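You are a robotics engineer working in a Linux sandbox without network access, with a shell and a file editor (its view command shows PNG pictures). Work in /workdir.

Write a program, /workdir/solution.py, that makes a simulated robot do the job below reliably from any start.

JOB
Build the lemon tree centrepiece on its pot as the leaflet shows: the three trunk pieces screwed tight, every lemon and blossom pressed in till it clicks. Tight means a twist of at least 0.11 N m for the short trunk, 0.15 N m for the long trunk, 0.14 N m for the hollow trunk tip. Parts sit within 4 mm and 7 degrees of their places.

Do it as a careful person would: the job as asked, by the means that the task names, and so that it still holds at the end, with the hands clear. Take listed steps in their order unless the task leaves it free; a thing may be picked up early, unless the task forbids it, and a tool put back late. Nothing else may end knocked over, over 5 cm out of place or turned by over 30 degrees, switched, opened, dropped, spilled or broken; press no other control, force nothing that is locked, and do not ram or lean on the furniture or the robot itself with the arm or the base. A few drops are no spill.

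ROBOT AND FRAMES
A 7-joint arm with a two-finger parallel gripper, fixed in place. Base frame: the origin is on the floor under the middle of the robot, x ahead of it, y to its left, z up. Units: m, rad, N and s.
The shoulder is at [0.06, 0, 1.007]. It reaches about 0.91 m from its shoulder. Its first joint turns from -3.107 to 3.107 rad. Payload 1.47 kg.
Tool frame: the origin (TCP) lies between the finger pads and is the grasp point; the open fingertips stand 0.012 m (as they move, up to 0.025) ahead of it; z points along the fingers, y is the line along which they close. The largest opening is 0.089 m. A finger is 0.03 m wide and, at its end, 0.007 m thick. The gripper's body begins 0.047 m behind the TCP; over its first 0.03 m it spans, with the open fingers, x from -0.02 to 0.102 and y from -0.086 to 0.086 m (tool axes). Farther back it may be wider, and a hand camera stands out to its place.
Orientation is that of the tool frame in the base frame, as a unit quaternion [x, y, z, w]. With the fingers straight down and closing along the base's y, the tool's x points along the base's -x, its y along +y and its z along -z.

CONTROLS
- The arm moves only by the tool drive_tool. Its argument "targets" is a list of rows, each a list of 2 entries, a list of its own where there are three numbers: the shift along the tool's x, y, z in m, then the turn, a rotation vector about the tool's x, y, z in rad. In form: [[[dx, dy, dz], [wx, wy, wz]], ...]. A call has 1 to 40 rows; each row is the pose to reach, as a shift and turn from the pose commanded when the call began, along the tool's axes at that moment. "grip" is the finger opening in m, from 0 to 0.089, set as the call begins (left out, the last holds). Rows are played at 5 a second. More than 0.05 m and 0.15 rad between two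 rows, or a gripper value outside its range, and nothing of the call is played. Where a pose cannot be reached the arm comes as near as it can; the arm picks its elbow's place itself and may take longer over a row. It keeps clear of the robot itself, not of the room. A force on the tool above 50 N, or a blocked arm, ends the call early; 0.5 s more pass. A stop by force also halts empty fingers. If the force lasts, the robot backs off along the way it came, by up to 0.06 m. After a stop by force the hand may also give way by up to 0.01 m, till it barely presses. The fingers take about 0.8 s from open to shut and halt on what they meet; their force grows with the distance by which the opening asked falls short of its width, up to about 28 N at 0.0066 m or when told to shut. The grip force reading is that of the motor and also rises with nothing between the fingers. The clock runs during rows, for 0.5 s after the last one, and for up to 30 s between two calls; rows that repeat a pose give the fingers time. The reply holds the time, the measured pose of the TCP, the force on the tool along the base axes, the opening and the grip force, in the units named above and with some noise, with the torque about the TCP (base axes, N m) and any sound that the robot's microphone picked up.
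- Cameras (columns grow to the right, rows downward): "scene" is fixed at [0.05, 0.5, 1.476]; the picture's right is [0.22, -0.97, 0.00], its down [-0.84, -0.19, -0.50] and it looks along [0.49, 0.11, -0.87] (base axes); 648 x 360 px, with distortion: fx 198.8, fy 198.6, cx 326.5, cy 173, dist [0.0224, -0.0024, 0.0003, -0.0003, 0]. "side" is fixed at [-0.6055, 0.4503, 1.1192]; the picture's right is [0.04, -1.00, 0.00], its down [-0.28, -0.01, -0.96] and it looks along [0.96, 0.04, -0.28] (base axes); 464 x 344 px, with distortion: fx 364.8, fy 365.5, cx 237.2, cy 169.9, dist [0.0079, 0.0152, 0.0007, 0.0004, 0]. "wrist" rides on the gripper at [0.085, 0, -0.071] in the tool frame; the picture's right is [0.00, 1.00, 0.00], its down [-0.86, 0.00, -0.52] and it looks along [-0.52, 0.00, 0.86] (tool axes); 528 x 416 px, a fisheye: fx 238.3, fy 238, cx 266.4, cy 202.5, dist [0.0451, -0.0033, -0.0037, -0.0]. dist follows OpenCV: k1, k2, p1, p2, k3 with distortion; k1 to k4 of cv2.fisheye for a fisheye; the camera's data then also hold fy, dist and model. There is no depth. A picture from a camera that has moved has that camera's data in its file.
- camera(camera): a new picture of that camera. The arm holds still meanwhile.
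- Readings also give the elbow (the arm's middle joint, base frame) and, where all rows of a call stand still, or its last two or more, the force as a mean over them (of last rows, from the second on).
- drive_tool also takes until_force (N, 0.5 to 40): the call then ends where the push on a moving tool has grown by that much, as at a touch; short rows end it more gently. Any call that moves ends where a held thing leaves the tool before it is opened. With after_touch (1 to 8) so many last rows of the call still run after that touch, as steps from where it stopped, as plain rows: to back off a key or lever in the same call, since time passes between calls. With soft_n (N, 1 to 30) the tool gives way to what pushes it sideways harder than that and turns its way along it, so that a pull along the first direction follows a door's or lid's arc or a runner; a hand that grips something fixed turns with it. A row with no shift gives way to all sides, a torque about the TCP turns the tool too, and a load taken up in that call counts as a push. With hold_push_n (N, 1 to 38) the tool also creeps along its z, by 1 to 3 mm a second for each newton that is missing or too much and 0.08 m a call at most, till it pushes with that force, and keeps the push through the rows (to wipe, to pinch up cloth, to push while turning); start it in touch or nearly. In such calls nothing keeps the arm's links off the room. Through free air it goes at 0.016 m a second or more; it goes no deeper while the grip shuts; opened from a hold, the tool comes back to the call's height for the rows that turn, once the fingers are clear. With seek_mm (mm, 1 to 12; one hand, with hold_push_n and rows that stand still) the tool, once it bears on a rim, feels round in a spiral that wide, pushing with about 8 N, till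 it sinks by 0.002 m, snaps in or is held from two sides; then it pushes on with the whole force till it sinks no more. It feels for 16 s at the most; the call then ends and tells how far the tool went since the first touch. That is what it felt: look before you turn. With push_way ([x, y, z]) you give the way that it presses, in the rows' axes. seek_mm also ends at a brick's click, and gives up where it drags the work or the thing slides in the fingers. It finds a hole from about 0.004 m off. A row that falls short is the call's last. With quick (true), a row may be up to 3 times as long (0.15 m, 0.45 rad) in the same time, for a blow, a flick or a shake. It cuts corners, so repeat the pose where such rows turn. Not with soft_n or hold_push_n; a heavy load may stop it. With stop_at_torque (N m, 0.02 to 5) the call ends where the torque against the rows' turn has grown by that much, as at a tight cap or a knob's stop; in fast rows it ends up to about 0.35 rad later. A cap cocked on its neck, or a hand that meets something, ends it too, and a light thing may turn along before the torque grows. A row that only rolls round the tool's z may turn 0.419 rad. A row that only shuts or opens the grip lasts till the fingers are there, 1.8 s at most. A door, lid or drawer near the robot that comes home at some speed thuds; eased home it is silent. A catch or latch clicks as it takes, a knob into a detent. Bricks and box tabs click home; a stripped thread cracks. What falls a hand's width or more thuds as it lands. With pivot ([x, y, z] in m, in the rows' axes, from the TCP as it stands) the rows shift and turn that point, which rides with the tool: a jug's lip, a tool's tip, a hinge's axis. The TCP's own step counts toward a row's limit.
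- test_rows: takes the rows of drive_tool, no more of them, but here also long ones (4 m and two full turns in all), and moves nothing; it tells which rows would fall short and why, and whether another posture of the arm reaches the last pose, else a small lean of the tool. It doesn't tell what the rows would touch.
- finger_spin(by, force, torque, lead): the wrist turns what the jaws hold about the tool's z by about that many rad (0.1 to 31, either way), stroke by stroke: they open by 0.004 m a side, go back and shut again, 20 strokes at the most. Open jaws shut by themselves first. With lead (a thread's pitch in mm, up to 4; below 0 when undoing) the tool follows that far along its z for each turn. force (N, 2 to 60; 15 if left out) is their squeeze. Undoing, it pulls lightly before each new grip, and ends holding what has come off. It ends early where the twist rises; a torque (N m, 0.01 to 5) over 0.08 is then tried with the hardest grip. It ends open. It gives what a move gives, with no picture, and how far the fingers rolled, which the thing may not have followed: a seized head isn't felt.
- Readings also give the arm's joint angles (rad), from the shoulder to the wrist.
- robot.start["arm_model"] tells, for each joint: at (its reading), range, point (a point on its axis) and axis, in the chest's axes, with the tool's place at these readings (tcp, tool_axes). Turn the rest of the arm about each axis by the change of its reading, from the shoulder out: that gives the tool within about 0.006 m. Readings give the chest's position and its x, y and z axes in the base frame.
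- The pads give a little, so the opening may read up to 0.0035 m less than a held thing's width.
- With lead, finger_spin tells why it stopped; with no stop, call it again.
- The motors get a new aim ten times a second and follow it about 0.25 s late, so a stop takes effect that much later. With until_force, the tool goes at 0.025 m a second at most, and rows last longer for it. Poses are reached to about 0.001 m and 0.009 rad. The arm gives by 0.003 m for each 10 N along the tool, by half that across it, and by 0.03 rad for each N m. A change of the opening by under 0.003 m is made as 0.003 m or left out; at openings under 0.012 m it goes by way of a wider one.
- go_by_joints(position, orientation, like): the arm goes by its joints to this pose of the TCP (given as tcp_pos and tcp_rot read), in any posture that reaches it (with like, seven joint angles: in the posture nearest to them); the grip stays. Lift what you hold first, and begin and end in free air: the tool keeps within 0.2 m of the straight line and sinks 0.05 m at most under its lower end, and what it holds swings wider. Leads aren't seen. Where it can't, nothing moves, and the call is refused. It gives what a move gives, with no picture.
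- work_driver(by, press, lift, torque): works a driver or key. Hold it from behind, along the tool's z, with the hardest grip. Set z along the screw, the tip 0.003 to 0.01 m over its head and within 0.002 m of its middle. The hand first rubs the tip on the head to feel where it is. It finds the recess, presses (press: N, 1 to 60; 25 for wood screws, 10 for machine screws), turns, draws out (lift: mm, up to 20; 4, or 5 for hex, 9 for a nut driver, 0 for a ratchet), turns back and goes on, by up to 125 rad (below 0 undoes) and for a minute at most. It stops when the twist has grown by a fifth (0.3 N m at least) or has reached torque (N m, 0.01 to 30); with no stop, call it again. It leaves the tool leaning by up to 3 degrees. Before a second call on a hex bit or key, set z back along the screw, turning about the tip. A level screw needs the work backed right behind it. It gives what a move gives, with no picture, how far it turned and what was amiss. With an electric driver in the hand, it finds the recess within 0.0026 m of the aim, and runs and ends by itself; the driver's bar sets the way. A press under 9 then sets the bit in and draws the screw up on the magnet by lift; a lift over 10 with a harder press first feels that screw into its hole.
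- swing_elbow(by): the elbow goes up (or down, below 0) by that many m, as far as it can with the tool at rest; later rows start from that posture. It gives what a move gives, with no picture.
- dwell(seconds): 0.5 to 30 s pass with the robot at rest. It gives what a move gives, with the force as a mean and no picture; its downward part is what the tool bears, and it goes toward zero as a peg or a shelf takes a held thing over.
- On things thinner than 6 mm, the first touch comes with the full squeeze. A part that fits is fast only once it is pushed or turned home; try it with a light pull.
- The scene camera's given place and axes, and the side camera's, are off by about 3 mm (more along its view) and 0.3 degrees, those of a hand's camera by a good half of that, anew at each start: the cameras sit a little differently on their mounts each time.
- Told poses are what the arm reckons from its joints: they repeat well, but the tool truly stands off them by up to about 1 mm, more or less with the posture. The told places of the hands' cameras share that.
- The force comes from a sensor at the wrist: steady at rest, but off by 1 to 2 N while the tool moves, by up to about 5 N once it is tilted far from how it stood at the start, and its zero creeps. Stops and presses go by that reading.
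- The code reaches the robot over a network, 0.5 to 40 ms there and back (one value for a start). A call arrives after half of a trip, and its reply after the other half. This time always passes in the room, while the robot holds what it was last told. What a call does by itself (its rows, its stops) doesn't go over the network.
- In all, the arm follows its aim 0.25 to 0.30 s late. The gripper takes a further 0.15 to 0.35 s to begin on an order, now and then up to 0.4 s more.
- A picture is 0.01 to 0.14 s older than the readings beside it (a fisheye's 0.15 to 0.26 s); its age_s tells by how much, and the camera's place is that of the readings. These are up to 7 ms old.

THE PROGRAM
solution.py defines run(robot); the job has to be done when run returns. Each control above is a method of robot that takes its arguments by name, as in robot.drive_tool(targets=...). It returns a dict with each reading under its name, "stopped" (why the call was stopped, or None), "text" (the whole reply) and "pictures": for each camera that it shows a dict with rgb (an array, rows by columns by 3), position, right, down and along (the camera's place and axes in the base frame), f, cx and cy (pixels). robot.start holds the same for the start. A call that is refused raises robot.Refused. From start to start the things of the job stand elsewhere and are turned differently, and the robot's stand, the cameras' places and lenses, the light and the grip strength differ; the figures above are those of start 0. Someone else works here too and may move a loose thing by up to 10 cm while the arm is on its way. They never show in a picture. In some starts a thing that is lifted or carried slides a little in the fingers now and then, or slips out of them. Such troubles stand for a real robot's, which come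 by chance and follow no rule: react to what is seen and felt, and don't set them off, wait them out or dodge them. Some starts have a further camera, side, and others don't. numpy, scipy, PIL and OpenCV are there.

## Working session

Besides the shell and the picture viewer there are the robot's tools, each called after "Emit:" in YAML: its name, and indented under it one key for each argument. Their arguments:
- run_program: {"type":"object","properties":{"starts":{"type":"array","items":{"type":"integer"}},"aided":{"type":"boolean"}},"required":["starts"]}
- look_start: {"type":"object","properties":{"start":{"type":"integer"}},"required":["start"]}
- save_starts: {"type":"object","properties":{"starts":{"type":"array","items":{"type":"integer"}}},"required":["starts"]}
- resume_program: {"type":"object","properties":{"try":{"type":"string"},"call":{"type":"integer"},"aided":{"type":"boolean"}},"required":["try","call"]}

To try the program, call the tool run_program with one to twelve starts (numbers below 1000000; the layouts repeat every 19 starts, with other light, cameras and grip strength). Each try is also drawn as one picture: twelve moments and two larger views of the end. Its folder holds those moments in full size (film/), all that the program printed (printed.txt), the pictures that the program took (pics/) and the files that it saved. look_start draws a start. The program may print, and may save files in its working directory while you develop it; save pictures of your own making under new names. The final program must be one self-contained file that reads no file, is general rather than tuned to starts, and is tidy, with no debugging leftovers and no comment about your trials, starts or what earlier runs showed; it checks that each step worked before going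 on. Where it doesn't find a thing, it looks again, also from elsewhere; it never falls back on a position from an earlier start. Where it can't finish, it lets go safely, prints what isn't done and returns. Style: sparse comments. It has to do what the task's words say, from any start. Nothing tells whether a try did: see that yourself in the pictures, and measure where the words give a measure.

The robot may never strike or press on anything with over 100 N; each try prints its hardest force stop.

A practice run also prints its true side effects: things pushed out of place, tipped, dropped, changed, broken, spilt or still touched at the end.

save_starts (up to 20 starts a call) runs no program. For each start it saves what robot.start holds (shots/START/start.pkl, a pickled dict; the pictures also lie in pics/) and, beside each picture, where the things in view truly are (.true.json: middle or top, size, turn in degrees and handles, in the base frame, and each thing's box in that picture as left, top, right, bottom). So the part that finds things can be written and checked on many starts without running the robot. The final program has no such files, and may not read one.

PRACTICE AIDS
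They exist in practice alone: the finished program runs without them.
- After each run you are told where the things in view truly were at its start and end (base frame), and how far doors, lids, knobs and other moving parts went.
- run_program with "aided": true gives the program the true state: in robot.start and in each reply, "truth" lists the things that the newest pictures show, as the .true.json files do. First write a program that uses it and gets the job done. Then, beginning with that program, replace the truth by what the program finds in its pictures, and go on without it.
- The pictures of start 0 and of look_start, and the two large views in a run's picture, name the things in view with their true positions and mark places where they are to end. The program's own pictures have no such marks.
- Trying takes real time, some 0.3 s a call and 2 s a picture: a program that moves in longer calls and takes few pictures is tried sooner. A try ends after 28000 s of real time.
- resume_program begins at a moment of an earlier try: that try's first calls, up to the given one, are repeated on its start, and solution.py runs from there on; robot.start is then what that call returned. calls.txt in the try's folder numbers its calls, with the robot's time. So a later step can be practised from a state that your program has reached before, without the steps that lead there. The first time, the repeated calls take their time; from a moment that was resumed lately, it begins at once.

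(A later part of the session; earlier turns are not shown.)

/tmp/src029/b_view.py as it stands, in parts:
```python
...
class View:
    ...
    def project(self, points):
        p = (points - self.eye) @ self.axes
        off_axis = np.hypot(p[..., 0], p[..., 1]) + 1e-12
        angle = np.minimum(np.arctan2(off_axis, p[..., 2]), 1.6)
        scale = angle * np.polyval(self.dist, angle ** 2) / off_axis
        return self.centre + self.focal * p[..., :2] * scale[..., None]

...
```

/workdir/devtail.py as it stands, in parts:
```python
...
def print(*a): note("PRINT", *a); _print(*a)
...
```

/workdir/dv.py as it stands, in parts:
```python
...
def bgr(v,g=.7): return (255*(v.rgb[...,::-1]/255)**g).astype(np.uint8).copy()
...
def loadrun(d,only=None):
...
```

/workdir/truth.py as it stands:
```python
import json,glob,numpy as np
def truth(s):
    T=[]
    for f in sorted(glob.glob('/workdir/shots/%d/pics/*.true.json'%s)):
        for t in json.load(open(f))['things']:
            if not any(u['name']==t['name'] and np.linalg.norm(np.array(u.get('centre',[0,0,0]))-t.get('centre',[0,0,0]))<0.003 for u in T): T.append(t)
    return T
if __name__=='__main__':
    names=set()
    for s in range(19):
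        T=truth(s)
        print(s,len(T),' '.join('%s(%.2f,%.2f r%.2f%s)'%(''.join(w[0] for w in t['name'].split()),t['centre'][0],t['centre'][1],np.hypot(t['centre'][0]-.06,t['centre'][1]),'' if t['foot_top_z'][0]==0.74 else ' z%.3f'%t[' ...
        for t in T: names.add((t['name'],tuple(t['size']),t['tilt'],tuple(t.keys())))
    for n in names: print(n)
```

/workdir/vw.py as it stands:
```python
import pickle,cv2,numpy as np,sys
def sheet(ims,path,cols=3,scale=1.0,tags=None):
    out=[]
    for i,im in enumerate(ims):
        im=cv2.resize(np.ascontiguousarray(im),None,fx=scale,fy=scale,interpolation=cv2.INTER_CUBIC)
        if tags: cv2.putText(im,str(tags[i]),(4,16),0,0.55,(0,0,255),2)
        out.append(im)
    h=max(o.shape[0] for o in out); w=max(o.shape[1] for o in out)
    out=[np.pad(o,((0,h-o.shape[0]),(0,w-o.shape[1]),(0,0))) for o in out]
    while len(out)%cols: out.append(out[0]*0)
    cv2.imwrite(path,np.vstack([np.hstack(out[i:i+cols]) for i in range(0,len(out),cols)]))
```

```bash
cd /workdir; cat src/g_build.py src/h_plan.py; cat x_chaos2.py; cat sh.sh
```

```text
# ---------------------------------------------------------------- the scene

KIT = [SHORT_TRUNK, LARGE_WREATH, LONG_TRUNK] + [LEMON] * 7 + [BLOSSOM] * 4 + [SMALL_WREATH, TRUNK_TIP, LEAFY_LEMON]


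class Scene:
    """What stands where, and the moves and looks that find it out."""

    def __init__(self, robot):
        self.hand = Hand(robot)
        self.fixed, self.loose, self.built = np.zeros((0, 3)), [], []
        self.held = self.origin = self.table = self.leaflet = self.front = None
        self.surveys = 0

    def cloud(self, without=None):
        return np.concatenate([self.fixed] + [p.points for p in self.loose + self.built if p is not without])

    def missing(self):
        kinds = list(KIT)
        for part in self.built[1:]:
            kinds.remove(part.kind)
        return kinds

    def reach(self, p, R):
        """Goes to a pose if there is a free way to it."""
        hand, step = self.hand, 0.025 if self.held else 0.045
        routes = journey(self.cloud(), (hand.p, hand.R), hand.joints, (p, R), hand.width, self.held)
        for *poses, end in routes:
            if not hand.is_at(*poses[0], 0.004):
                hand.slide(poses[0][0] - hand.p, step)
            if not hand.is_at(*poses[-1], 0.012):
                hand.follow(poses[1:], step)
            try:
                hand.jump(*poses[-1])
            except Refusal:
                hand.follow(poses[-1:], step)
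            if not hand.is_at(*end, 0.003):
                hand.slide(end[0] - hand.p, min(step, 0.03))
        return bool(routes)

    def travel(self, *poses):
        if not any(self.reach(*pose) for pose in poses):
            raise Trouble("there is no free way")

    def look_from(self, poses):
        return [self.hand.look() for pose in poses if self.reach(*pose)]

    @staticmethod
    def outlook(direction, radius, z, turn, tilt=0.0):
        return np.r_[(SHOULDER + radius * level(direction))[:2], z], orientation(direction + turn, tilt)

    def find_pot(self):
        hand, views = self.hand, []
        for radius, directions in ((0.38, (-0.7, 0, 0.7)), (0.45, (1.2, 0.35, -0.35, -1.2))):
            for direction in directions:
                hand.jump(*self.outlook(direction, radius, 1.05, 2.9))
                views.append(hand.look())
            colour = table_colour(views, TABLE_TINT, [0.16, 0.12, 0.08, 0.05, 0.03])
            hand.tint = TABLE_TINT if colour is None else colour / colour[0]
            for view in views:
                view.classify(hand.tint)
            chart = Chart(views, (0.4, 0), 0.7, 0.005)
            for foot, _ in chart.peaks(chart.standing(POT), 0.4, 0.1):
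                return Part(POT, foot)
        raise Trouble("the pot was not found")

    def calibrate_on(self, pot):
        hand, views, ahead = self.hand, [], heading(pot.base)
        poses = [(pot.at(0.27), turn, 0) for turn in (2.6, 0.5, -1.6)]
        poses += [(pot.at(0.16), turn, 0) for turn in (-2.6, -0.9, 0.9, 2.6)]
        poses += [(pot.at(0.2) + 0.07 * side * level(ahead + np.pi / 2), 2.6, 0) for side in (-1, 1)]
        poses += [(pot.at(0.2) - 0.07 * level(ahead), 0, 0.3)]
        for p, turn, tilt in poses:
            hand.jump(p, orientation(ahead + turn, tilt))
            views.append(hand.look())
        hand.mount, pot = calibrate(pot, views, hand.mount)
        note("mount", mm(hand.mount), pot.base)  # DEV
        self.built = [pot]

    def look_round(self, point):
        turns = [orientation(heading(point) + turn) for turn in (2.1, 0, -2.1)]
        return self.look_from([(within_reach(point, R)[0], R) for R in turns])

    def survey(self):
        """Finds the tree and the parts that are still to be built in."""
        pot, self.surveys = self.built[0], self.surveys + 1
        ahead = heading(pot.base) + 0.14 * (self.surveys % 3 - 1)
        views = self.look_from([self.outlook(ahead + a, 0.38, 1.05, 2.9) for a in (1.1, 0.55, 0, -0.55, -1.1)]
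                               + [self.outlook(ahead + a, 0.58, 1.07, 0, 0.3) for a in (-0.8, -0.27, 0.27, 0.8)])
        if len(views) < 3:
            raise Trouble("the table cannot be overlooked")
        self.follow_tree(views)
        further = [self.outlook(ahead + a, 0.5, 1.06, 1.5 * np.sign(a)) for a in (0.9, 0.4, -0.4, -0.9)]
        wanted, examined = self.missing(), []
        for _ in range(5):
            chart = Chart([v.past(self.built) for v in views], pot.base, 0.72, 0.003)
            if self.table is None:
                self.table = chart.table_top()
                foot, self.front = Chart(views, pot.base, 0.7, 0.005).leaflet(ahead)
                self.leaflet = leaflet_points(foot, self.front)
                self.fixed = np.r_[self.leaflet, fence_points(self.table), chart.trays(chart.within(self.table))]
            self.loose = identify(chart, chart.within(self.table) & ~chart.within(self.leaflet), wanted)
            note("round", len(views), len(self.loose), len(wanted), [(p.kind.name, mm(p.base), round(p.match, 2)) for p in self.loose if not p.upright])  # DEV
            count = len(views)
            if len(self.loose) < len(wanted):
                views, further = views + self.look_from(further), []
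            for part in self.loose:
                tried = self.origin and apart(part.middle, self.origin.middle) < 0.03
                doubtful = tried or not part.upright or part.match < 0.2
                if doubtful and len(examined) < 6 and all(apart(part.middle, p) > 0.015 for p in examined):
                    examined.append(part.middle)
                    views += self.look_round(part.middle + 0.11 * UP)
            if len(views) == count:
                break
        for part in self.loose: note("found", part.kind.name, part.base, "%.2f" % part.match, "" if part.upright else part.axis)  # DEV

    def follow_tree(self, views):
        """Moves the tree to where these views show its green top, if that is clearly elsewhere."""
        base = self.built[0].base
        height, radius = (0.114, 0.086) if len(self.built) > 2 else (0.069, 0.0616)
        chart = Chart(views, base, 0.24)
        score = chart.share("green", height, (radius - 0.014, radius - 0.002)) - chart.share(
            "green", height, (radius + 0.004, radius + 0.016))
        for foot, value in chart.peaks(score * (apart(chart.grid, base) < 0.13), 0.2, 1, 1):
            note("tree", mm(foot - base), value)  # DEV
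            if apart(foot, base) > 0.012 and score[len(score) // 2, len(score) // 2] < 0.7 * value:
                self.shift_tree(foot - base)

    def shift_tree(self, shift):
        for part in self.built:
            part.base = part.base + shift * [1, 1, 0]

    def measure(self, part, views, spread):
        found = fit(part, views, spread)
        if found.match < 0.3 and part.kind.period:
            found = fit(turned_to_match(part, views), views, spread)
        note("measure", part.kind.name, mm(found.base - part.base), mm(rotvec(found.turn @ part.turn.T)), "%.2f" % found.match, found.base, versus(found, views[-1]))  # DEV
        if found.match < (0.12 if part.kind is LEAFY_LEMON else 0.22):
            raise Trouble(f"the {part.kind.name} is not where it was")
        return found

    def measure_tree(self, part, views, doubt):
        """Measures a part of the tree anew, and moves the rest along with it."""
        above = [p for p in self.built if p.base[2] > part.base[2]]
        twist = 0.05 if doubt > 0.001 else 0.004
        found = self.measure(part, [v.past(above) for v in views],
                             [doubt, doubt, doubt / 2, doubt, doubt, twist * bool(part.kind.period)])
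        self.shift_tree(found.base - part.base)
        part.base, part.turn = found.base, found.turn

    def look_at_tree(self):
        top = self.built[0].base * [1, 1, 0] + (max(p.points[:, 2].max() for p in self.built) + 0.06) * UP
        views = self.look_round(top)
        if not views:
            raise Trouble("the tree cannot be overlooked")
        return views

    def in_front(self, view, part):
        return [p for p in self.loose + self.built if p is not part and apart(p.base, part.base) < 0.25
                and np.linalg.norm(p.at(0.03) - view.eye) < np.linalg.norm(part.at(0.03) - view.eye)]

    def check_neighbours(self, view, part):
        for other in self.loose:
            if other is not part and apart(other.base, part.base) < 0.2:
                if is_gone(other, view.past(self.in_front(view, other))):
                    raise Trouble(f"a {other.kind.name} has moved")

    def is_empty(self):
        return self.hand.width < (0.004 if is_askew(self.held) else self.held.kind.width - 0.008)

    def check_hold(self):
        if self.is_empty():
            kind, self.held = self.held.kind, None
            raise Trouble(f"the {kind.name} is not in the hand")

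    def look_in_hand(self):
        """Takes a picture and follows a slide of the held part; returns the view past that part."""
        view = self.hand.look()
        self.check_hold()
        guess, close = self.held.carried(view.tcp, view.tool), view.limited_to(view.round_fingers)
        points, _, _, weights = trace(guess, close, 5)
        # A small turn in the grip shows only where the part's foot stands out from what lies behind it.
        turn = 0.03 if weights[points[:, 2] < STEM].sum() > 6 else 0.004
        firm = fit(guess, [close], [0.0003, 0.0003, 0.0003, turn, turn / 4, turn], view.tool, reaches=(5, 3, 2, 2))
        slid = fit(guess, [close], [0.002, 0.0005, 0.003, turn, turn, 0.02], view.tool, reaches=(12, 7, 4, 2.5, 2))
        found = slid if slid.match > max(firm.match + 0.1, 0.35) else firm
        note("foot", weights[points[:, 2] < STEM].sum())  # DEV
        for f in (firm, slid): note("held", f is found, mm(f.seen_from(view.tcp, view.tool).base - self.held.base), mm(view.tool.T @ rotvec(f.turn @ guess.turn.T)), "%.2f" % f.match, versus(f, view))  # DEV
        self.held = found.seen_from(view.tcp, view.tool)
        return view.past([found])


# ---------------------------------------------------------------- choosing a grip

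TILTS = (0, 0.15, -0.15, 0.3, -0.3, 0.42, -0.45, 0.52, 0.62, -0.6, 0.75, -0.75, 0.9, -0.9, 1.05, -1.05, 1.2, -1.2,
         1.35, -1.35, 1.57, -1.57)
LEANS = (0, 0.3, -0.3, -0.45, 0.6, -0.6, 0.85, 1.05, 1.2)
SPINS = np.arange(0, 2 * np.pi, np.pi / 12)
ROLLS = [side + roll for roll in (0, 0.22, -0.22, 0.42, -0.42) for side in (0, np.pi)]


@dataclass(eq=False)
class Seat:
    """Where a part's foot ends, on the part that bears it. entry: how far it slides in, or on, to get there."""
    kind: Kind
    bearer: Part
    offset: np.ndarray
    entry: float
    turn: np.ndarray = field(default_factory=lambda: np.eye(3))

    @property
    def place(self):
        return Part(self.kind, self.bearer.base + self.bearer.turn @ self.offset, self.turn)


def socket_seats(kind, bearer, offsets):
    return [Seat(kind, bearer, s - SOCKET * UP, SOCKET, rot(bearing(bearer.turn @ s) * UP)) for s in offsets]


def table_seats(kind, cloud, table):
    """The freest spots on the table for standing a part down."""
    spots = np.array([SHOULDER + r * level(a) for r in np.arange(0.34, 0.67, 0.04) for a in np.arange(-2, 2, 0.06)])
    inside = np.array([cv2.pointPolygonTest(table, (float(x), float(y)), True) for x, y, _ in spots])
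    room = np.minimum(cdist(spots[:, :2], cloud[::3, :2]).min(1), inside - 0.04).clip(max=0.13)
    room -= 0.05 * abs(apart(spots, SHOULDER) - 0.5)
    seats = []
    while room.max() > kind.radius + 0.005 and len(seats) < 3:
        spot = spots[room.argmax()]
        seats.append(Seat(kind, Part(kind, np.r_[spot[:2], TABLE]), np.zeros(3), 0.0))
        room[apart(spots, spot) < 0.1] = 0
    return seats


def beds(part, spots):
    """Ways to lay a lying part down on these spots, just as it lies but turned round the vertical."""
    floor = TABLE + TRAY * (part.points[:, 2].min() > TABLE + TRAY / 2)
    for spot, angle in product(spots, (2.6, -2.6, 1.9, -1.9, 1.0, -1.0)):
        turn = rot((heading(spot.bearer.base) + angle - bearing(part.axis)) * UP)
        offset = turn @ (part.base - np.r_[part.middle[:2], floor])
        yield Seat(part.kind, spot.bearer, offset, 0.0, turn @ part.turn)


def rated_grips(cloud, part, orientations):
    """The grips on a part with these orientations that the hand has room for: (ease, pose in the hand)."""
    kind, found = part.kind, []
    depths = [kind.grip_depth] if part.upright else (0.012, 0.008, 0.005)
    # Close over a surface, there may be room only for the lower corner of tilted pads.
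    corners = [0.01] if kind in WREATHS else [0] if part.upright or kind in LEMONS else [0, 0.01]
    for R, depth, corner in product(orientations, depths, corners):
        held = grip_on(part, R, depth, -corner * np.clip(R[2, 0] / 0.3, -1, 1))
        if R[2, 2] < -0.35 and opening(held) < WIDEST:
            firmness = 1 if part.upright else (depth / 0.012) ** 1.5 * (1 - 20 * corner)
            found.append((firmness * ease(cloud, part, held, opening(held)), held))
    return sorted((g for g in found if g[0] > 0), key=lambda g: -g[0])


def landing(cloud, held, seats):
    """The freest way to bring a held part to one of these seats: (ease, seat, spin)."""
    kind, options = held.kind, [(-1, None, 0)]
    # Spins count from the hand, so that one of them lies squarely between a socket's neighbours.
    spins = np.arange(0, 6.28, kind.period) if kind.period else SPINS + bearing(held.turn[1]) - np.pi / 2
    width = opening(held) if is_askew(held) else kind.width + RELEASE_GAP
    for seat in seats:
        place = seat.place
        # Near seats suit more grips, so they are kept for last.
        favour = 1 + 3 * (apart(place.base, SHOULDER) - apart(seat.bearer.base, SHOULDER))
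        options += [(favour * ease(cloud, spun(place, spin), held, width), seat, spin)
                    for spin in (spins if place.upright else [0])]
    return max(options, key=lambda option: option[0])


def lean_of(part, held):
    return between(tool_pose(part, held)[1][:, 2], -UP)


def best_grip(cloud, part, seats):
    """The square grip that leaves the hand the most room both at a part and at a seat, or None."""
    best, chosen = -np.inf, None
    for tilt in TILTS:
        # With the camera lowered, a pick's stem stays in sight.
        bonus = 0.25 * (part.kind in PICKS and tilt < 0)
        if best < 1.3 + bonus - abs(tilt):
            orientations = [part.turn @ orientation(spin, tilt) for spin in (SPINS if part.upright else ROLLS)]
            for first, held in rated_grips(cloud, part, orientations)[:1 if part.upright and not part.kind.period else 6]:
                second = landing(cloud, held, seats)[0]
                score = min(first, second) + 0.1 * (first + second) + bonus - max(abs(tilt), lean_of(part, held))
                if second > 0 and score > best:
                    best, chosen = score, held
    if chosen: note("plan", part.kind.name, part.base, "score %.2f" % best, "tilt %.2f" % np.arcsin(-chosen.axis[0]), "entry", seats[0].entry)  # DEV
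    return chosen


def fetching_grip(cloud, part, spots, seats):
    """Any grip on a lying part, and a bed for it from which it can be brought to one of the seats; or None."""
    orientations = [orientation(bearing(part.axis) + spin, tilt) for spin in SPINS for tilt in LEANS]
    grips = sorted(rated_grips(cloud, part, orientations),
                   key=lambda g: 0.5 * lean_of(part, g[1]) + 0.7 * abs(g[1].axis[1]) - g[0])
    for bed in beds(part, spots):
        held = next((held for _, held in grips[:12] if landing(cloud, held, [bed])[0] > 0.2), None)
        if held is not None and best_grip(cloud, bed.place, seats) is not None:
            return held, [bed]
    return None


def shoving_way(cloud, part, table):
    """How to shove a lying part into the open: its pose before the shut fingers and their shift; or None."""
    low = cloud[(apart(cloud, part.middle) < 0.2) & (cloud[:, 2] < part.points[:, 2].max())]

    def room(shift):
        end = part.middle + shift
        free = all(cdist(part.points[::3] + share * shift, low).min(initial=1.0) > 0.005 for share in (0.4, 0.7, 1))
        inside = cv2.pointPolygonTest(table, end[:2].tolist(), True)
        return free * min(apart(cloud, end).min(), inside - 0.07) - 0.1 * abs(apart(end, SHOULDER) - 0.5)

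    for shift in sorted((s for s in 0.11 * level(SPINS) if room(s) > 0), key=room, reverse=True):
        behind = part.middle + (((part.points - part.middle) @ unit(shift)).min() - 0.022) * unit(shift)
        for tilt, side, skew in product(LEANS, (-0.5 * np.pi, 0.5 * np.pi), (0, -0.3, 0.3)):
            R = orientation(bearing(shift) + side + skew, tilt)
            p = behind - (fingertip(0) - 0.008) * R[:, 2]
            p[2] = max(p[2], TABLE + 0.005 + 0.015 * abs(R[2, 0]) - fingertip(0) * R[2, 2])
            held = part.seen_from(p, R)
            if ease(np.r_[cloud, part.points], part, held, 0) > 0 and all(
                    ease(cloud, held.carried(p + share * shift, R), held, 0) > 0 for share in (0.25, 0.5, 0.75, 1)):
                return held, shift
    return None


def gets_shut_in(cloud, part, pot):
    """Whether the grown tree will keep the hand from a part."""
    crown = rod(0.065, 0.18, 0.27) if part.kind in LEMONS else rod(0.01, 0.18, 0.24)
    cloud = np.r_[cloud, pot.base + skin(rod(0.085, 0.1, 0.18) + crown, 0.01)]
    return not any(rated_grips(cloud, part, [orientation(spin, tilt) for spin in SPINS]) for tilt in TILTS[:11])


def first_leg(cloud, part, seats, spots, detours):
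    """A grip on a part and where to bring it, on a way to the seats with the given detours; or None."""
    goal = spots if "stand" in detours else seats
    if "lay" in detours:
        return None if part.upright else fetching_grip(cloud, part, spots, goal)
    held = best_grip(cloud, part, goal)
    return held and (held, goal)


# dev: lets some parts fall on their way to the tree, and goes on past a lemon or blossom that fails
_place, _mount, _done, _rng = Builder.place, Builder.mount, set(), []
def _chaos_place(b, seats):
    hand = b.hand
    if not _rng: _rng.append(np.random.default_rng(int(hand.robot.start["pictures"]["wrist"]["rgb"].sum())))
    rng, k = _rng[0], len(b.built)
    chance = {LEMON: .25, BLOSSOM: .25, TRUNK_TIP: .25, LEAFY_LEMON: .6}.get(b.held.kind, 0)
    if k not in _done and b.origin.upright and rng.random() < chance and len(_done) < 4:
        room, seat, spin = landing(b.cloud(), b.held, seats)
        if room > 0:
            p, R = tool_pose(spun(seat.place, spin), b.held)
            routes = journey(b.cloud(), (hand.p, hand.R), hand.joints, (p + .06 * UP, R), hand.width, b.held)
            if len(routes) == 1:
                poses = routes[0][:-1]; d = rng.uniform(.13, .22)
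                i = next((i for i, (p, _) in enumerate(poses) if apart(p, b.built[0].base) < d), len(poses) - 1)
                if i < len(poses) - 2:
                    _done.add(k); note("CHAOS", b.held.kind.name, poses[i][0] - b.built[0].base)
                    hand.slide(poses[0][0] - hand.p + 1e-4)
                    if i > 1: hand.follow(poses[1:i], .025)
                    hand.shift(unit(poses[i + 1][0] - hand.p) * min(.03, np.linalg.norm(poses[i + 2][0] - hand.p)), step=.006, grip=float(b.held.kind.width + .012))
                    hand.call("dwell", seconds=1.); hand.grip(0)
                    raise Trouble("CHAOS drop")
    return _place(b, seats)
def _chaos_mount(b, seats):
    try: return _mount(b, seats)
    except Trouble as t:
        if seats[0].kind in TRUNKS + WREATHS: raise
        print("SKIPPED", seats.pop().kind.name, t)
        if b.held is not None: b.held = None; b.hand.grip(.08)
Builder.place, Builder.mount = _chaos_place, _chaos_mount
ATTEMPTS = 7
#!/bin/bash
# sh.sh run from to [all]
awk -v a=$2 -v b=$3 '{n=substr($1,2)+0} n>=a && n<=b' runs/$1/log.txt | if [ -z "$4" ]; then grep -v '   >\|found'; else cat; fi | sed -E 's/ +/ /g; s/\[ /[/g; s/ \]/]/g' | cut -c1-${W:-175}
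```

```bash
cd /workdir; for s in 83 86 87 92; do echo == $s; grep -n -i 'CHAOS\|Setback\|round \|plan trunk\|detours\|twists' runs/029_start$s/log.txt | grep -v 'detours ()' | sed -E 's/ +/ /g' | cut -c1-200 | tail -28 | head -16; done; ls runs/029_start83 | head; cat devtail.py | head -60
```

```text
== 83
1525:#1481 round 9 5 5 [('trunk tip', array([584.9, 208. , 749.4]), np.float32(0.79))]
1533:#1494 round 12 5 5 [('trunk tip', array([584.8, 208. , 749.7]), np.float32(0.85))]
1539:#1494 plan trunk tip [0.5848 0.208 0.7497] score -0.87 tilt -1.05 entry 0.016
1628:#1574 twists [23. 0.]
1656:#1601 twists [23. 0.02]
1684:#1628 twists [23. 0.02]
1686:#1629 PRINT Setback: the trunk tip does not come tight
1707:#1666 round 9 4 4 []
1753:#1711 twists [23. 0.01]
1781:#1738 twists [23. 0.01]
1809:#1765 twists [23. 0.01]
1811:#1766 PRINT Setback: the trunk tip does not come tight
1832:#1803 round 9 4 4 []
1881:#1851 twists [23. 0.02]
1909:#1878 twists [23. 0.03]
1937:#1905 twists [23. 0.03]
== 86
1374:#1316 twists [23. 0.01]
1376:#1317 PRINT Setback: the trunk tip does not come tight
1397:#1354 round 9 4 4 []
1444:#1400 twists [23. 0.]
1472:#1427 twists [23. 0.01]
1500:#1454 twists [23. 0.01]
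1502:#1455 PRINT Setback: the trunk tip does not come tight
1523:#1492 round 9 4 4 []
1572:#1540 twists [23. 0.]
1600:#1567 twists [23. 0.01]
1628:#1594 twists [23. 0.01]
1630:#1595 PRINT Setback: the trunk tip does not come tight
1651:#1632 round 9 4 4 []
1698:#1678 twists [23. 0.01]
1726:#1705 twists [23. 0.02]
1754:#1732 twists [23. 0.02]
== 87
2022:#1929 twists [23. 0.01]
2050:#1956 twists [23. 0.01]
2052:#1957 PRINT Setback: the trunk tip does not come tight
2073:#1994 round 9 3 4 []
2082:#2010 round 13 3 4 []
2127:#2055 twists [23. 0.01]
2155:#2082 twists [23. 0.01]
2183:#2109 twists [23. 0.01]
2185:#2110 PRINT Setback: the trunk tip does not come tight
2206:#2147 round 9 3 4 []
2215:#2163 round 13 3 4 []
2263:#2211 twists [23. 0.]
2291:#2238 twists [23. 0.01]
2319:#2265 twists [23. 0.01]
2321:#2266 PRINT Setback: the trunk tip does not come tight
2342:#2303 round 9 3 4 []
== 92
1398:#1347 round 9 5 5 [('trunk tip', array([616.8, -67.1, 750.3]), np.float32(0.78))]
1406:#1360 round 12 5 5 [('trunk tip', array([616. , -66.5, 751. ]), np.float32(0.83))]
1412:#1360 plan trunk tip [ 0.616 -0.0665 0.751 ] score -1.00 tilt -1.20 entry 0.016
1504:#1443 twists [23. 0.01]
1532:#1470 twists [23. 0.01]
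1560:#1497 twists [23. 0.01]
1562:#1498 PRINT Setback: the trunk tip does not come tight
1583:#1535 round 9 4 4 []
1632:#1583 twists [23. 0.]
1660:#1610 twists [23. 0.01]
1688:#1637 twists [23. 0.01]
1690:#1638 PRINT Setback: the trunk tip does not come tight
1711:#1675 round 9 4 4 []
1757:#1720 twists [23. 0.01]
1785:#1747 twists [23. 0.01]
1813:#1774 twists [23. 0.01]
calls.txt
film
film.png
log.txt
meta.pkl
pics
printed.txt
solution.py


# ================= dev harness
import pickle, traceback, time
np.set_printoptions(precision=4, suppress=True, linewidth=220)
_log = open("log.txt", "w"); _meta = []; _state = {"n": 0, "truth": None}
def note(*a): _log.write("#%d " % _state["n"] + " ".join(map(str, a)) + "\n"); _log.flush()
def mm(v): return np.round(np.asarray(v) * 1e3, 1)
_print = print
def print(*a): note("PRINT", *a); _print(*a)
_KNOWN = ('time_s','tcp_pos','tcp_rot','force','ft_torque','width','grasp_force','joint angles','elbow','chest position','chest axes',"joints allow a turn about the tool's z of",'mean force','stopped')
class Spy:
    def __init__(s, robot): s.r = robot; s.start = robot.start; s.Refused = robot.Refused
    def __getattr__(s, name):
        def call(**k):
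            try: r = getattr(s.r, name)(**k)
            except s.Refused as e: note("   REFUSED", name, e); raise
            _state["n"] += 1
            if name == "camera": _state["truth"] = r.get("truth"); return r
            if name != "test_rows":
                extra = [l[:130] for l in r["text"].split("\n") if l.split(":")[0] not in _KNOWN]
                opts = {a: b for a, b in k.items() if a not in ("targets", "position", "orientation", "like", "seconds")}
                if name != "dwell" or extra:
                    note("  >", name[:5], *opts.values(), "t%.0f" % r["time_s"], mm(r["tcp_pos"]), "M" if "mean force" in r else "F", np.round(r.get("mean force", r["force"]), 1), "Tz", r["ft_torque"][2], "w", r["width"], (r["stopped"] or "")[:70], extra or "")
            return r
        return call
_look = Hand.look
def _spy_look(self, *a, **k):
    v = _look(self, *a, **k); v.n = _state["n"]; v.truth = _state["truth"]
    _meta.append((v.n, self.p, self.R, self.width, self.mount.copy(), self.tint, v.truth)); return v
Hand.look = _spy_look
_run = run
def run(robot):
    t0 = time.time()
    try: _run(Spy(robot))
    except BaseException: note(traceback.format_exc()); raise
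    finally: pickle.dump(_meta, open("meta.pkl", "wb")); note("END real %.0f s" % (time.time() - t0))
_NAME = {LEMON:'lemon pick',BLOSSOM:'blossom pick',SHORT_TRUNK:'short trunk',LONG_TRUNK:'long trunk',TRUNK_TIP:'hollow trunk tip',LARGE_WREATH:'large leaf wreath',SMALL_WREATH:'small leaf wreath'}
_MID = {LEMON:.037,BLOSSOM:.0255,SHORT_TRUNK:.039,LONG_TRUNK:.053,TRUNK_TIP:.023,LARGE_WREATH:.015,SMALL_WREATH:.015}
def versus(part, view):
    T = [t for t in (getattr(view, "truth", None) or []) if t["name"] == _NAME.get(part.kind)]
    if not T: return ""
    c = part.at(_MID[part.kind]); t = min(T, key=lambda t: np.linalg.norm(c - t["centre"]))
    return "| true-me %s tilt %s/%.1f" % (mm(t["centre"] - c), t.get("tilt"), np.degrees(between(part.axis, UP)))

# resume support: parts are taken as built from the truth; MOUNT/TINT known
def resume_with(mount, tint, pot_xy, seen, first=None):
    global _run
    def go(robot):
        robot.start["pictures"] = robot.camera(camera="wrist")["pictures"]
        b = Builder(robot); b.hand.mount = np.array(mount); b.hand.tint = np.array(tint)
        c = np.r_[pot_xy, TABLE]; stack = [Part(POT, c)]
        for kind in [SHORT_TRUNK, LARGE_WREATH, LONG_TRUNK, LEMON, BLOSSOM, SMALL_WREATH, TRUNK_TIP, LEMON]:
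            low = sum(p.kind is LEMON for p in stack) == 0
            for name, centre, yaw in seen:
                if name == _NAME[kind] and (kind is not LEMON or (centre[2] < .92) == low):
                    stack.append(Part(kind, np.array(centre) - _MID[kind] * UP, rot(np.radians(yaw) * UP), fast=True))
        b.built = list(stack); todo = stack[1:]
        b.find_pot = lambda: None; b.calibrate_on = lambda pot: None
        mount0 = b.mount
```

```bash
cd /workdir; cat dv.py; cat ev.py; cat ed.py
```

```text
import glob,pickle
note=print
exec(''.join(open(f).read() for f in sorted(glob.glob('/workdir/src/[a-z]_*.py'))))
np.set_printoptions(precision=4,suppress=True,linewidth=200)
from vw import sheet
from truth import truth
M0=np.r_[LENS,rotvec(np.array([[0,1,0],[-SIGHT[2],0,SIGHT[0]],SIGHT]).T)]
def load(path,mount=M0,tint=None):
    L=pickle.load(open(path,'rb'))
    V=[View(l[1],np.array(l[2]),Rotation.from_quat(l[3]).as_matrix(),l[4],mount,TABLE_TINT) for l in L]
    if tint is None:
        c=table_colour(V[:3],TABLE_TINT,[.16,.12,.08,.05,.03]); tint=c/c[0]
    for v,l in zip(V,L): v.classify(tint); v.tag=l[0]; v.truth=l[5] if len(l)>5 else None
    return V,tint
def paint(v):
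    o=np.zeros_like(v.rgb)
    for k,c in (('yellow',(0,255,255)),('green',(0,200,0)),('white',(255,255,255)),('brown',(0,0,255)),('table',(110,80,60))): o+=v.maps[k][...,None]/255.*c
    o=np.clip(o,0,255); o[~v.usable]*=.3; return o.astype(np.uint8)
def bgr(v,g=.7): return (255*(v.rgb[...,::-1]/255)**g).astype(np.uint8).copy()
def tri(vs,px):
    A=np.zeros((3,3));b=np.zeros(3)
    for v,p in zip(vs,px):
        d=v.ray(np.array(p,float)); M=np.eye(3)-np.outer(d,d); A+=M; b+=M@v.eye
    X=np.linalg.solve(A,b); return X,[(v.project(X)-p).round(1) for v,p in zip(vs,px)]
def draw(v,parts,h=70,sc=3,c=None):
    if c is None: c=v.project(parts[0].at(parts[0].kind.height/2))
    x,y=np.clip(c,h,[528-h,416-h]).astype(int); im=cv2.resize(bgr(v)[y-h:y+h,x-h:x+h],None,fx=sc,fy=sc,interpolation=cv2.INTER_CUBIC)
    for p in parts:
        P,N,E,W=trace(p,v,2)
        for q,e,w in zip(v.project(p.base+P@p.turn.T),E,W):
            f=lambda q:tuple((((q-[x-h,y-h]+.5)*sc-.5)*16).round().astype(int).tolist())
            cv2.circle(im,f(q),14,(255,0,0) if w>.4 else (0,0,255),-1,cv2.LINE_AA,4)
    return im
import json,os
def loadrun(d,only=None):
    if not os.path.isdir(d): d=glob.glob('/workdir/runs/*'+d)[-1]
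    meta=pickle.load(open(d+'/meta.pkl','rb'))
    files=sorted(glob.glob(d+'/pics/*_wrist.png'),key=lambda f:int(os.path.basename(f).split('_')[0]))[-len(meta):]
    F=dict(zip([m[0] for m in meta],files)); V={}
    for n,p,R,w,mount,tint,tr in meta:
        if only is not None and not only[0]<=n<=only[1]: continue
        pic=json.load(open(F[n][:-4]+'.json')); pic['rgb']=cv2.imread(F[n])[...,::-1]
        v=View(pic,p,R,w,meta[-1][4],meta[-1][5]); v.n=n; v.truth=tr; v.width=w; V[n]=v
    return V

KINDS={k.name:k for k in KIT+[POT]} 
def found(d,n):
    import re
    if not os.path.isdir(d): d=glob.glob('/workdir/runs/*'+d)[-1]
    out=[]
    for l in open(d+'/log.txt'):
        m=re.match(r'#(\d+) found (.*) \[(.*?)\] ',l)
        if m and int(m.group(1))==n: out.append(Part(KINDS[m.group(2)],np.array(m.group(3).split(),float)))
    return out
"""Checks identify() on the surveys of earlier runs against the truth."""
import sys,re,time,builtins
import dv
from dv import *
G=dv.__dict__; G['note']=lambda *a:None; builtins.mm=lambda v:np.round(np.asarray(v)*1e3,1)
NAME={LEMON:'lemon pick',LEAFY_LEMON:'lemon pick',BLOSSOM:'blossom pick',SHORT_TRUNK:'short trunk',LONG_TRUNK:'long trunk',TRUNK_TIP:'hollow trunk tip',LARGE_WREATH:'large leaf wreath',SMALL_WREATH:'small leaf wreath'}
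KIND={v:k for k,v in NAME.items() if k is not LEAFY_LEMON}
MID={LEMON:.037,LEAFY_LEMON:.037,BLOSSOM:.0255,SHORT_TRUNK:.039,LONG_TRUNK:.053,TRUNK_TIP:.023,LARGE_WREATH:.015,SMALL_WREATH:.015}
def surveys(d):
    return [int(n) for n in re.findall(r'#(\d+) tree',open(d+'/log.txt').read())]
def scene(d,n):
    meta=pickle.load(open(d+'/meta.pkl','rb')); ns=surveys(d); prev=max([m for m in ns if m<n],default=0)
    ms=[]
    for m in reversed([m for m in meta if prev<m[0]<=n]):
        if m[1][2]<1.04 or len(ms)==(9 if prev==0 else 13): break
        ms.append(m[0])
    V=list(loadrun(d,(min(ms),n)).values())
    pot=np.array(re.search(r'mount .*\] \[(.*)\]',open(d+'/log.txt').read()).group(1).split(),float)
    T={}
    for v in V:
        for t in v.truth or []:
            if t['centre'][2]>.7: T[t['name'],tuple(np.round(t['centre'],2))]=t
    T=[t for i,t in enumerate(T.values()) if all(np.linalg.norm(np.subtract(t['centre'],u['centre']))>.008 for u in list(T.values())[:i])]
    built=[Part(POT,pot)]; loose=[]
    for t in T:
        k=KIND[t['name']]; c=np.array(t['centre'])
        if apart(c,pot)<.08 and c[2]>.82 and t['tilt']<10: built.append(Part(k,c-MID[k]*UP,rot(np.radians(t['yaw'])*UP)))
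        else: loose.append(t)
    return V,built,loose
def nearest(p,T):
    c=p.at(MID[p.kind]); U=[t for t in T if t['name']==NAME[p.kind]]
    if not U: return None,1
    t=min(U,key=lambda t:np.linalg.norm(c-t['centre'])); return t,np.linalg.norm(c-t['centre'])
def chart_of(V,built):
    ch=Chart([v.past(built) for v in V],built[0].base,.72,.003); return ch,ch.within(ch.table_top())&~ch.within(leaflet_points(*Chart(V,built[0].base,.7,.005).leaflet(heading(built[0].base))))
def check(d,n):
    V,built,T=scene(d,n); t0=time.time(); ch,area=chart_of(V,built); wanted=list(KIT)
    for p in built[1:]: wanted.remove(p.kind)
    F=identify(ch,area,wanted); out=[]; used=[]
    for p in F:
        t,e=nearest(p,T); tilt=np.degrees(between(p.axis,UP)); ok=e<.009 and abs(tilt-t['tilt'])<25
        if ok: used.append(t)
        if p.kind is LEAFY_LEMON: 
            if ok: out.append('LEAFY?')
        elif not ok: out.append('FALSE %s %s %.2f e%.0f'%(p.kind.name,'up' if p.upright else 'ly',p.match,e*1e3))
        elif not p.upright: out.append('%s~%.2f/%.0f'%(p.kind.name[:7],p.match,e*1e3))
    out+=['MISS %s t%d %s'%(t['name'],t['tilt'],t['centre']) for t in T if t not in used]
    if not any(p.kind is LEAFY_LEMON for p in F) and LEAFY_LEMON in wanted: out.append('MISS leafy')
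    print(os.path.basename(d),n,len(V),'%.0fs'%(time.time()-t0),'; '.join(out),flush=True)
if __name__=='__main__':
    for a in sys.argv[1:]:
        pat,_,which=a.partition(':')
        for d in sorted(glob.glob('/workdir/runs/'+pat+'*')):
            ns=surveys(d)
            for n in ([ns[int(i)] for i in which.split(',') if int(i)<len(ns)] if which else ns): check(d,n)
def sub(f,a,b,n=1):
    f='/workdir/src/'+f if not f.startswith('/') else f
    s=open(f).read(); assert s.count(a)>=1,(f,a); open(f,'w').write(s.replace(a,b,n))
def cut(f,a,b,new):
    f='/workdir/src/'+f if not f.startswith('/') else f
    s=open(f).read(); i=s.index(a); j=s.index(b,i) if b else len(s); open(f,'w').write(s[:i]+new+s[j:])
```

```bash
cd /workdir; for s in 83 86 87 92; do echo == $s; grep -n 'CHAOS\|trunk tip' runs/029_start$s/log.txt | grep -v 'found\|Setback: the trunk tip does not' | sed -E 's/ +/ /g' | cut -c1-190 | awk '/CHAOS trunk tip/{f=1} f' | head -14; done; W=170 ./sh.sh 029_start83 1494 1560
```

```text
== 83
1411:#1336 CHAOS trunk tip [ 0.1266 -0.0616 0.1977]
1416:#1341 PRINT Setback: CHAOS drop
1437:#1379 round 9 5 5 [('trunk tip', array([563.1, 312.2, 748.9]), np.float32(0.8))]
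1445:#1390 round 11 5 5 [('trunk tip', array([562.6, 312.1, 750.2]), np.float32(0.85))]
1459:#1403 plan trunk tip [0.6078 0.2445 0.7502] score -0.62 tilt 0.75 entry 0.016
1465:#1409 measure trunk tip [-0.3 0.4 -0.1] [-4.9 -1.7 1.5] 0.75 [0.5623 0.3125 0.7501] | true-me [ 0.8 -0.9 1. ] tilt 90/90.2
1466:#1409 measure trunk tip [-0.3 0.4 -0.1] [-4.9 -1.7 1.5] 0.75 [0.5623 0.3125 0.7501] | true-me [ 0.8 -0.9 1. ] tilt 90/90.2
1470:#1414 measure trunk tip [-0.4 0.6 -0.2] [ 3.2 0.4 -5.9] 0.69 [0.5618 0.3131 0.7498] | true-me [ 1.1 -1.6 1.2] tilt 90/90.0
1471:#1414 measure trunk tip [-0.1 0.1 0.7] [-14.1 -3.6 2.1] 0.74 [0.5625 0.3123 0.7509] | true-me [ 0.6 -0.7 0.4] tilt 90/90.8
1474:#1418 measure trunk tip [-0.3 0.6 -0.9] [10. 2.1 -3.3] 0.68 [0.5623 0.3128 0.75 ] | true-me [ 0.8 -1.3 1.1] tilt 90/90.2
1475:#1418 measure trunk tip [-0.4 0.7 -0.2] [ -2.4 -15.4 -0.9] 0.73 [0.5622 0.3128 0.75 ] | true-me [ 0.9 -1.3 1.1] tilt 90/90.3
1525:#1481 round 9 5 5 [('trunk tip', array([584.9, 208. , 749.4]), np.float32(0.79))]
1533:#1494 round 12 5 5 [('trunk tip', array([584.8, 208. , 749.7]), np.float32(0.85))]
1539:#1494 plan trunk tip [0.5848 0.208 0.7497] score -0.87 tilt -1.05 entry 0.016
== 86
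1173:#1104 CHAOS trunk tip [-0.1629 -0.0739 0.1782]
1178:#1109 PRINT Setback: CHAOS drop
1199:#1147 round 9 5 5 [('trunk tip', array([426.6, -26.2, 749.7]), np.float32(0.83))]
1208:#1161 round 12 5 5 [('trunk tip', array([426.5, -26.9, 751.1]), np.float32(0.87))]
1222:#1174 plan trunk tip [ 0.4265 -0.0269 0.7511] score -0.58 tilt 0.75 entry 0.016
1228:#1180 measure trunk tip [-0.8 0.1 -0.8] [ 4. 2.3 -13.3] 0.79 [ 0.4257 -0.0268 0.7503] | true-me [0.2 0. 0.5] tilt 90/89.4
1229:#1180 measure trunk tip [-0.8 0.1 -0.8] [ 4. 2.3 -13.3] 0.79 [ 0.4257 -0.0268 0.7503] | true-me [0.2 0. 0.5] tilt 90/89.4
1233:#1185 measure trunk tip [-0.2 -0.2 -0.9] [9.6 8.7 4.8] 0.76 [ 0.4254 -0.0269 0.7494] | true-me [0.6 0.2 1.1] tilt 90/88.7
1234:#1185 measure trunk tip [-1. 0.1 -0.9] [ 7.4 2.8 -10.7] 0.80 [ 0.4254 -0.0268 0.7502] | true-me [0.5 0.1 0.5] tilt 90/89.3
1239:#1191 measure trunk tip [0.2 0.2 0.2] [-3.5 -0.8 3.1] 0.71 [ 0.4256 -0.0266 0.7504] | true-me [ 0.4 -0.1 0.4] tilt 90/89.5
1240:#1191 measure trunk tip [-1. 0.2 -0.5] [-3.4 7. -9.3] 0.78 [ 0.4255 -0.0267 0.7507] | true-me [ 0.5 -0.1 0.2] tilt 90/89.7
1409:#1366 measure trunk tip [0.6 0.7 0.1] [-0. -0. -0.] 0.52 [0.5648 0.1114 0.9628] | true-me [ 0.2 -0.4 -0.8] tilt 180/0.0
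1535:#1504 measure trunk tip [-0.4 0.7 -0.1] [-0. 0. -0.] 0.52 [0.564 0.1115 0.9626] | true-me [ 0. -0.5 -0.6] tilt 180/0.0
1663:#1644 measure trunk tip [ 0.7 -0.6 0.1] [-0.1 -0. 0. ] 0.52 [0.5646 0.1098 0.9628] | true-me [-0.6 -0.8 -0.8] tilt 180/0.0
== 87
1711:#1579 CHAOS trunk tip [-0.1779 0.049 0.1213]
1715:#1583 PRINT Setback: CHAOS drop
1737:#1622 round 9 4 5 [('trunk tip', array([459.3, 21.8, 749.7]), np.float32(0.81))]
1751:#1647 round 15 4 5 [('trunk tip', array([459. , 22. , 751.1]), np.float32(0.83))]
1764:#1660 plan trunk tip [0.459 0.022 0.7511] score -0.58 tilt 0.75 entry 0.016
1770:#1666 measure trunk tip [-0.4 0.1 -0.5] [-1.9 -0.9 -5.1] 0.82 [0.4586 0.0221 0.7506] | true-me [ 0.5 -0.2 0.3] tilt 90/89.8
1771:#1666 measure trunk tip [-0.4 0.1 -0.5] [-1.9 -0.9 -5.1] 0.82 [0.4586 0.0221 0.7506] | true-me [ 0.5 -0.2 0.3] tilt 90/89.8
1775:#1671 measure trunk tip [ 0.3 -0.2 -0.6] [6.8 7.3 1. ] 0.76 [0.459 0.0219 0.75 ] | true-me [ 0.2 -0. 0.7] tilt 90/89.2
1776:#1671 measure trunk tip [-0.2 -0. -0.7] [ 1.7 3. -4. ] 0.81 [0.4589 0.022 0.7504] | true-me [ 0.3 -0.1 0.4] tilt 90/89.5
1782:#1678 measure trunk tip [ 0.1 0.2 -0.1] [-7.1 -1.5 4.7] 0.68 [0.4589 0.0222 0.7503] | true-me [ 0.3 -0.2 0.6] tilt 90/89.9
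1783:#1678 measure trunk tip [-0.1 0.1 -0.6] [-0.9 -7. -1.1] 0.77 [0.4589 0.0221 0.7506] | true-me [ 0.3 -0.2 0.4] tilt 90/90.0
1958:#1867 measure trunk tip [-0.8 0. -0.9] [ 0. 0. -0.] 0.61 [0.6137 0.0101 0.9626] | true-me [ 0.3 -0.1 -0.6] tilt 180/0.0
2093:#2022 measure trunk tip [-1.6 -0.3 -0.2] [-0. 0.1 0. ] 0.62 [0.6131 0.0101 0.9623] | true-me [-0.1 -0.1 -0.3] tilt 180/0.0
2226:#2175 measure trunk tip [ 0.2 0.4 -0.1] [-0. 0.1 -0. ] 0.61 [0.6147 0.0107 0.9623] | true-me [ 0.3 0.3 -0.3] tilt 180/0.0
== 92
1288:#1204 CHAOS trunk tip [-0.0363 -0.1146 0.1985]
1292:#1208 PRINT Setback: CHAOS drop
1314:#1247 round 9 5 5 [('trunk tip', array([722.6, -3.7, 751.1]), np.float32(0.7))]
1323:#1261 round 12 5 5 [('trunk tip', array([722.5, -3.2, 751. ]), np.float32(0.77))]
1337:#1274 plan trunk tip [ 0.6522 -0.0954 0.751 ] score -1.13 tilt 1.35 entry 0.016
1343:#1280 measure trunk tip [ 0.1 0.1 -0.7] [11.9 -0.7 1.2] 0.59 [ 0.7227 -0.0031 0.7503] | true-me [-0.9 -0.8 0.5] tilt 90/89.6
1344:#1280 measure trunk tip [ 0.1 0.1 -0.7] [11.9 -0.7 1.2] 0.59 [ 0.7227 -0.0031 0.7503] | true-me [-0.9 -0.8 0.5] tilt 90/89.6
1348:#1285 measure trunk tip [ 0.2 0.2 -0.3] [-10.3 1.5 -0.4] 0.56 [ 0.7228 -0.0029 0.7501] | true-me [-1.1 -1. 1. ] tilt 90/90.2
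1349:#1285 measure trunk tip [ 0.2 0.2 -0.7] [-0.7 3.9 0. ] 0.59 [ 0.7228 -0.003 0.7503] | true-me [-1.1 -0.9 0.8] tilt 90/90.4
1351:#1288 measure trunk tip [-0.2 0.2 -0.1] [2.4 1.2 3.3] 0.45 [ 0.7226 -0.0028 0.7502] | true-me [-0.8 -1.1 0.9] tilt 90/90.2
1352:#1288 measure trunk tip [ 0.2 0.1 -0.4] [-3.5 10.9 3.6] 0.54 [ 0.7227 -0.003 0.7507] | true-me [-0.9 -0.8 0.6] tilt 90/90.6
1398:#1347 round 9 5 5 [('trunk tip', array([616.8, -67.1, 750.3]), np.float32(0.78))]
1406:#1360 round 12 5 5 [('trunk tip', array([616. , -66.5, 751. ]), np.float32(0.83))]
1412:#1360 plan trunk tip [ 0.616 -0.0665 0.751 ] score -1.00 tilt -1.20 entry 0.016
#1494 round 12 5 5 [('trunk tip', array([584.8, 208. , 749.7]), np.float32(0.85))]
#1494 plan trunk tip [0.5848 0.208 0.7497] score -0.87 tilt -1.05 entry 0.016
#1494 detours ()
#1499 measure trunk tip [-0.7 -1.1 -0.2] [1.9 -1.5 0.6] 0.95 [0.5841 0.2069 0.7494] | true-me [1. 1.5 1.4] tilt 90/89.6
#1499 measure trunk tip [-0.7 -1.1 -0.2] [1.9 -1.5 0.6] 0.95 [0.5841 0.2069 0.7494] | true-me [1. 1.5 1.4] tilt 90/89.6
#1504 measure trunk tip [0.1 -0.4 -0.5] [-5.5 1.3 -1.8] 0.93 [0.5841 0.2065 0.7489] | true-me [0.9 1.9 2.] tilt 90/89.9
#1504 measure trunk tip [-0.8 -1.3 -0.7] [-4.5 -3.7 -3.1] 0.96 [0.584 0.2066 0.749] | true-me [1. 1.8 2.] tilt 90/89.9
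#1507 measure trunk tip [-0.1 -0.3 0.1] [3.1 0. 2.2] 0.84 [0.5839 0.2064 0.7491] | true-me [1.2 2. 1.8] tilt 90/89.7
#1507 measure trunk tip [-0.8 -1.3 -0.5] [-6.7 -11.8 -1.8] 0.93 [0.584 0.2067 0.7492] | true-me [1. 1.7 1.8] tilt 90/89.8
#1511 foot 14.612075
#1511 held True [-0.1 -0.3 -0.1] [-0.3 1.2 -0.6] 0.69 | true-me [1. 1.1 1.4] tilt 90/89.8
#1511 held False [-0.3 -0.4 0.1] [-0. 1.1 0.2] 0.69 | true-me [1.1 1.2 1.5] tilt 90/89.8
#1515 foot 14.400089
#1515 held True [0.1 -0.2 0.] [1.2 0.5 2.3] 0.61 | true-me [-0.6 -1.1 1.1] tilt 180/0.2
#1515 held False [0.3 -0.3 -0.1] [3.6 2.6 2.8] 0.60 | true-me [-0.5 -1.1 0.9] tilt 180/0.3
#1515 measure small wreath [0.1 0.5 0.] [0. -0. -0.1] 0.36 [0.4275 0.3709 0.9323] | true-me [0.6 -0.9 -0.3] tilt 0/0.2
#1519 foot 9.727661
#1519 held True [0. -0.1 0.] [1.2 0.4 1.8] 0.52 | true-me [-0.1 -1.1 1.5] tilt 180/0.3
#1519 held False [0.3 -0.1 0.1] [1.1 7.5 0.5] 0.53 | true-me [-0.1 -1.1 1.3] tilt 180/0.6
#1519 measure small wreath [0.3 0.2 -0.1] [0. -0. 0.1] 0.54 [0.4278 0.3711 0.9323] | true-me [0.2 -1.1 -0.3] tilt 0/0.2
#1529 peck 0 [0.2 0.1 -6.] [0.02 -0.06 0.02]
#1537 down [0.5 -0.1 -2.] 4.92
```

```bash
cd /workdir; cat vw.py; cat > t4.py <<'E'
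from dv import *
import re
rows=[]
for d,(a,b),base,axis in (('029_start83',(1480,1508),None,None),('029_start86',(1147,1192),None,None),('029_start87',(1622,1679),None,None),('029_start92',(1247,1290),None,None)):
    V=loadrun(d,(a,b))
    ims=[]
    for n,v in V.items():
        T=[t for t in v.truth or [] if t['name']=='hollow trunk tip']
        if not T: continue
        c=np.array(T[0]['centre'])
        if np.linalg.norm(c-v.eye)>.24: continue
        px=v.project(c); h=40
        x,y=np.clip(px,h,[528-h,416-h]).astype(int); im=cv2.resize(bgr(v)[y-h:y+h,x-h:x+h],None,fx=3,fy=3,interpolation=cv2.INTER_CUBIC)
        cv2.putText(im,str(n),(3,14),0,.5,(255,0,0),1); ims.append(im)
    print(d,T[0] if T else None)
    ims=(ims+[np.zeros_like(ims[0])]*6)[:6]; rows.append(np.hstack(ims))
cv2.imwrite('v/a.png',np.vstack(rows))
E
python3 t4.py
```

```text
import pickle,cv2,numpy as np,sys
def sheet(ims,path,cols=3,scale=1.0,tags=None):
    out=[]
    for i,im in enumerate(ims):
        im=cv2.resize(np.ascontiguousarray(im),None,fx=scale,fy=scale,interpolation=cv2.INTER_CUBIC)
        if tags: cv2.putText(im,str(tags[i]),(4,16),0,0.55,(0,0,255),2)
        out.append(im)
    h=max(o.shape[0] for o in out); w=max(o.shape[1] for o in out)
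    out=[np.pad(o,((0,h-o.shape[0]),(0,w-o.shape[1]),(0,0))) for o in out]
    while len(out)%cols: out.append(out[0]*0)
    cv2.imwrite(path,np.vstack([np.hstack(out[i:i+cols]) for i in range(0,len(out),cols)]))
029_start83 {'name': 'hollow trunk tip', 'centre': [0.593, 0.23, 0.751], 'size': [0.022, 0.022, 0.046], 'yaw': 160.0, 'tilt': 90, 'foot_top_z': [0.737, 0.764]}
029_start86 {'name': 'hollow trunk tip', 'centre': [0.416, -0.006, 0.751], 'size': [0.022, 0.022, 0.046], 'yaw': -154.0, 'tilt': 90, 'foot_top_z': [0.736, 0.767]}
029_start87 {'name': 'hollow trunk tip', 'centre': [0.445, 0.04, 0.751], 'size': [0.022, 0.022, 0.046], 'yaw': -142.0, 'tilt': 90, 'foot_top_z': [0.736, 0.767]}
029_start92 {'name': 'hollow trunk tip', 'centre': [0.724, 0.019, 0.751], 'size': [0.022, 0.022, 0.046], 'yaw': -6.0, 'tilt': 90, 'foot_top_z': [0.736, 0.766]}
```

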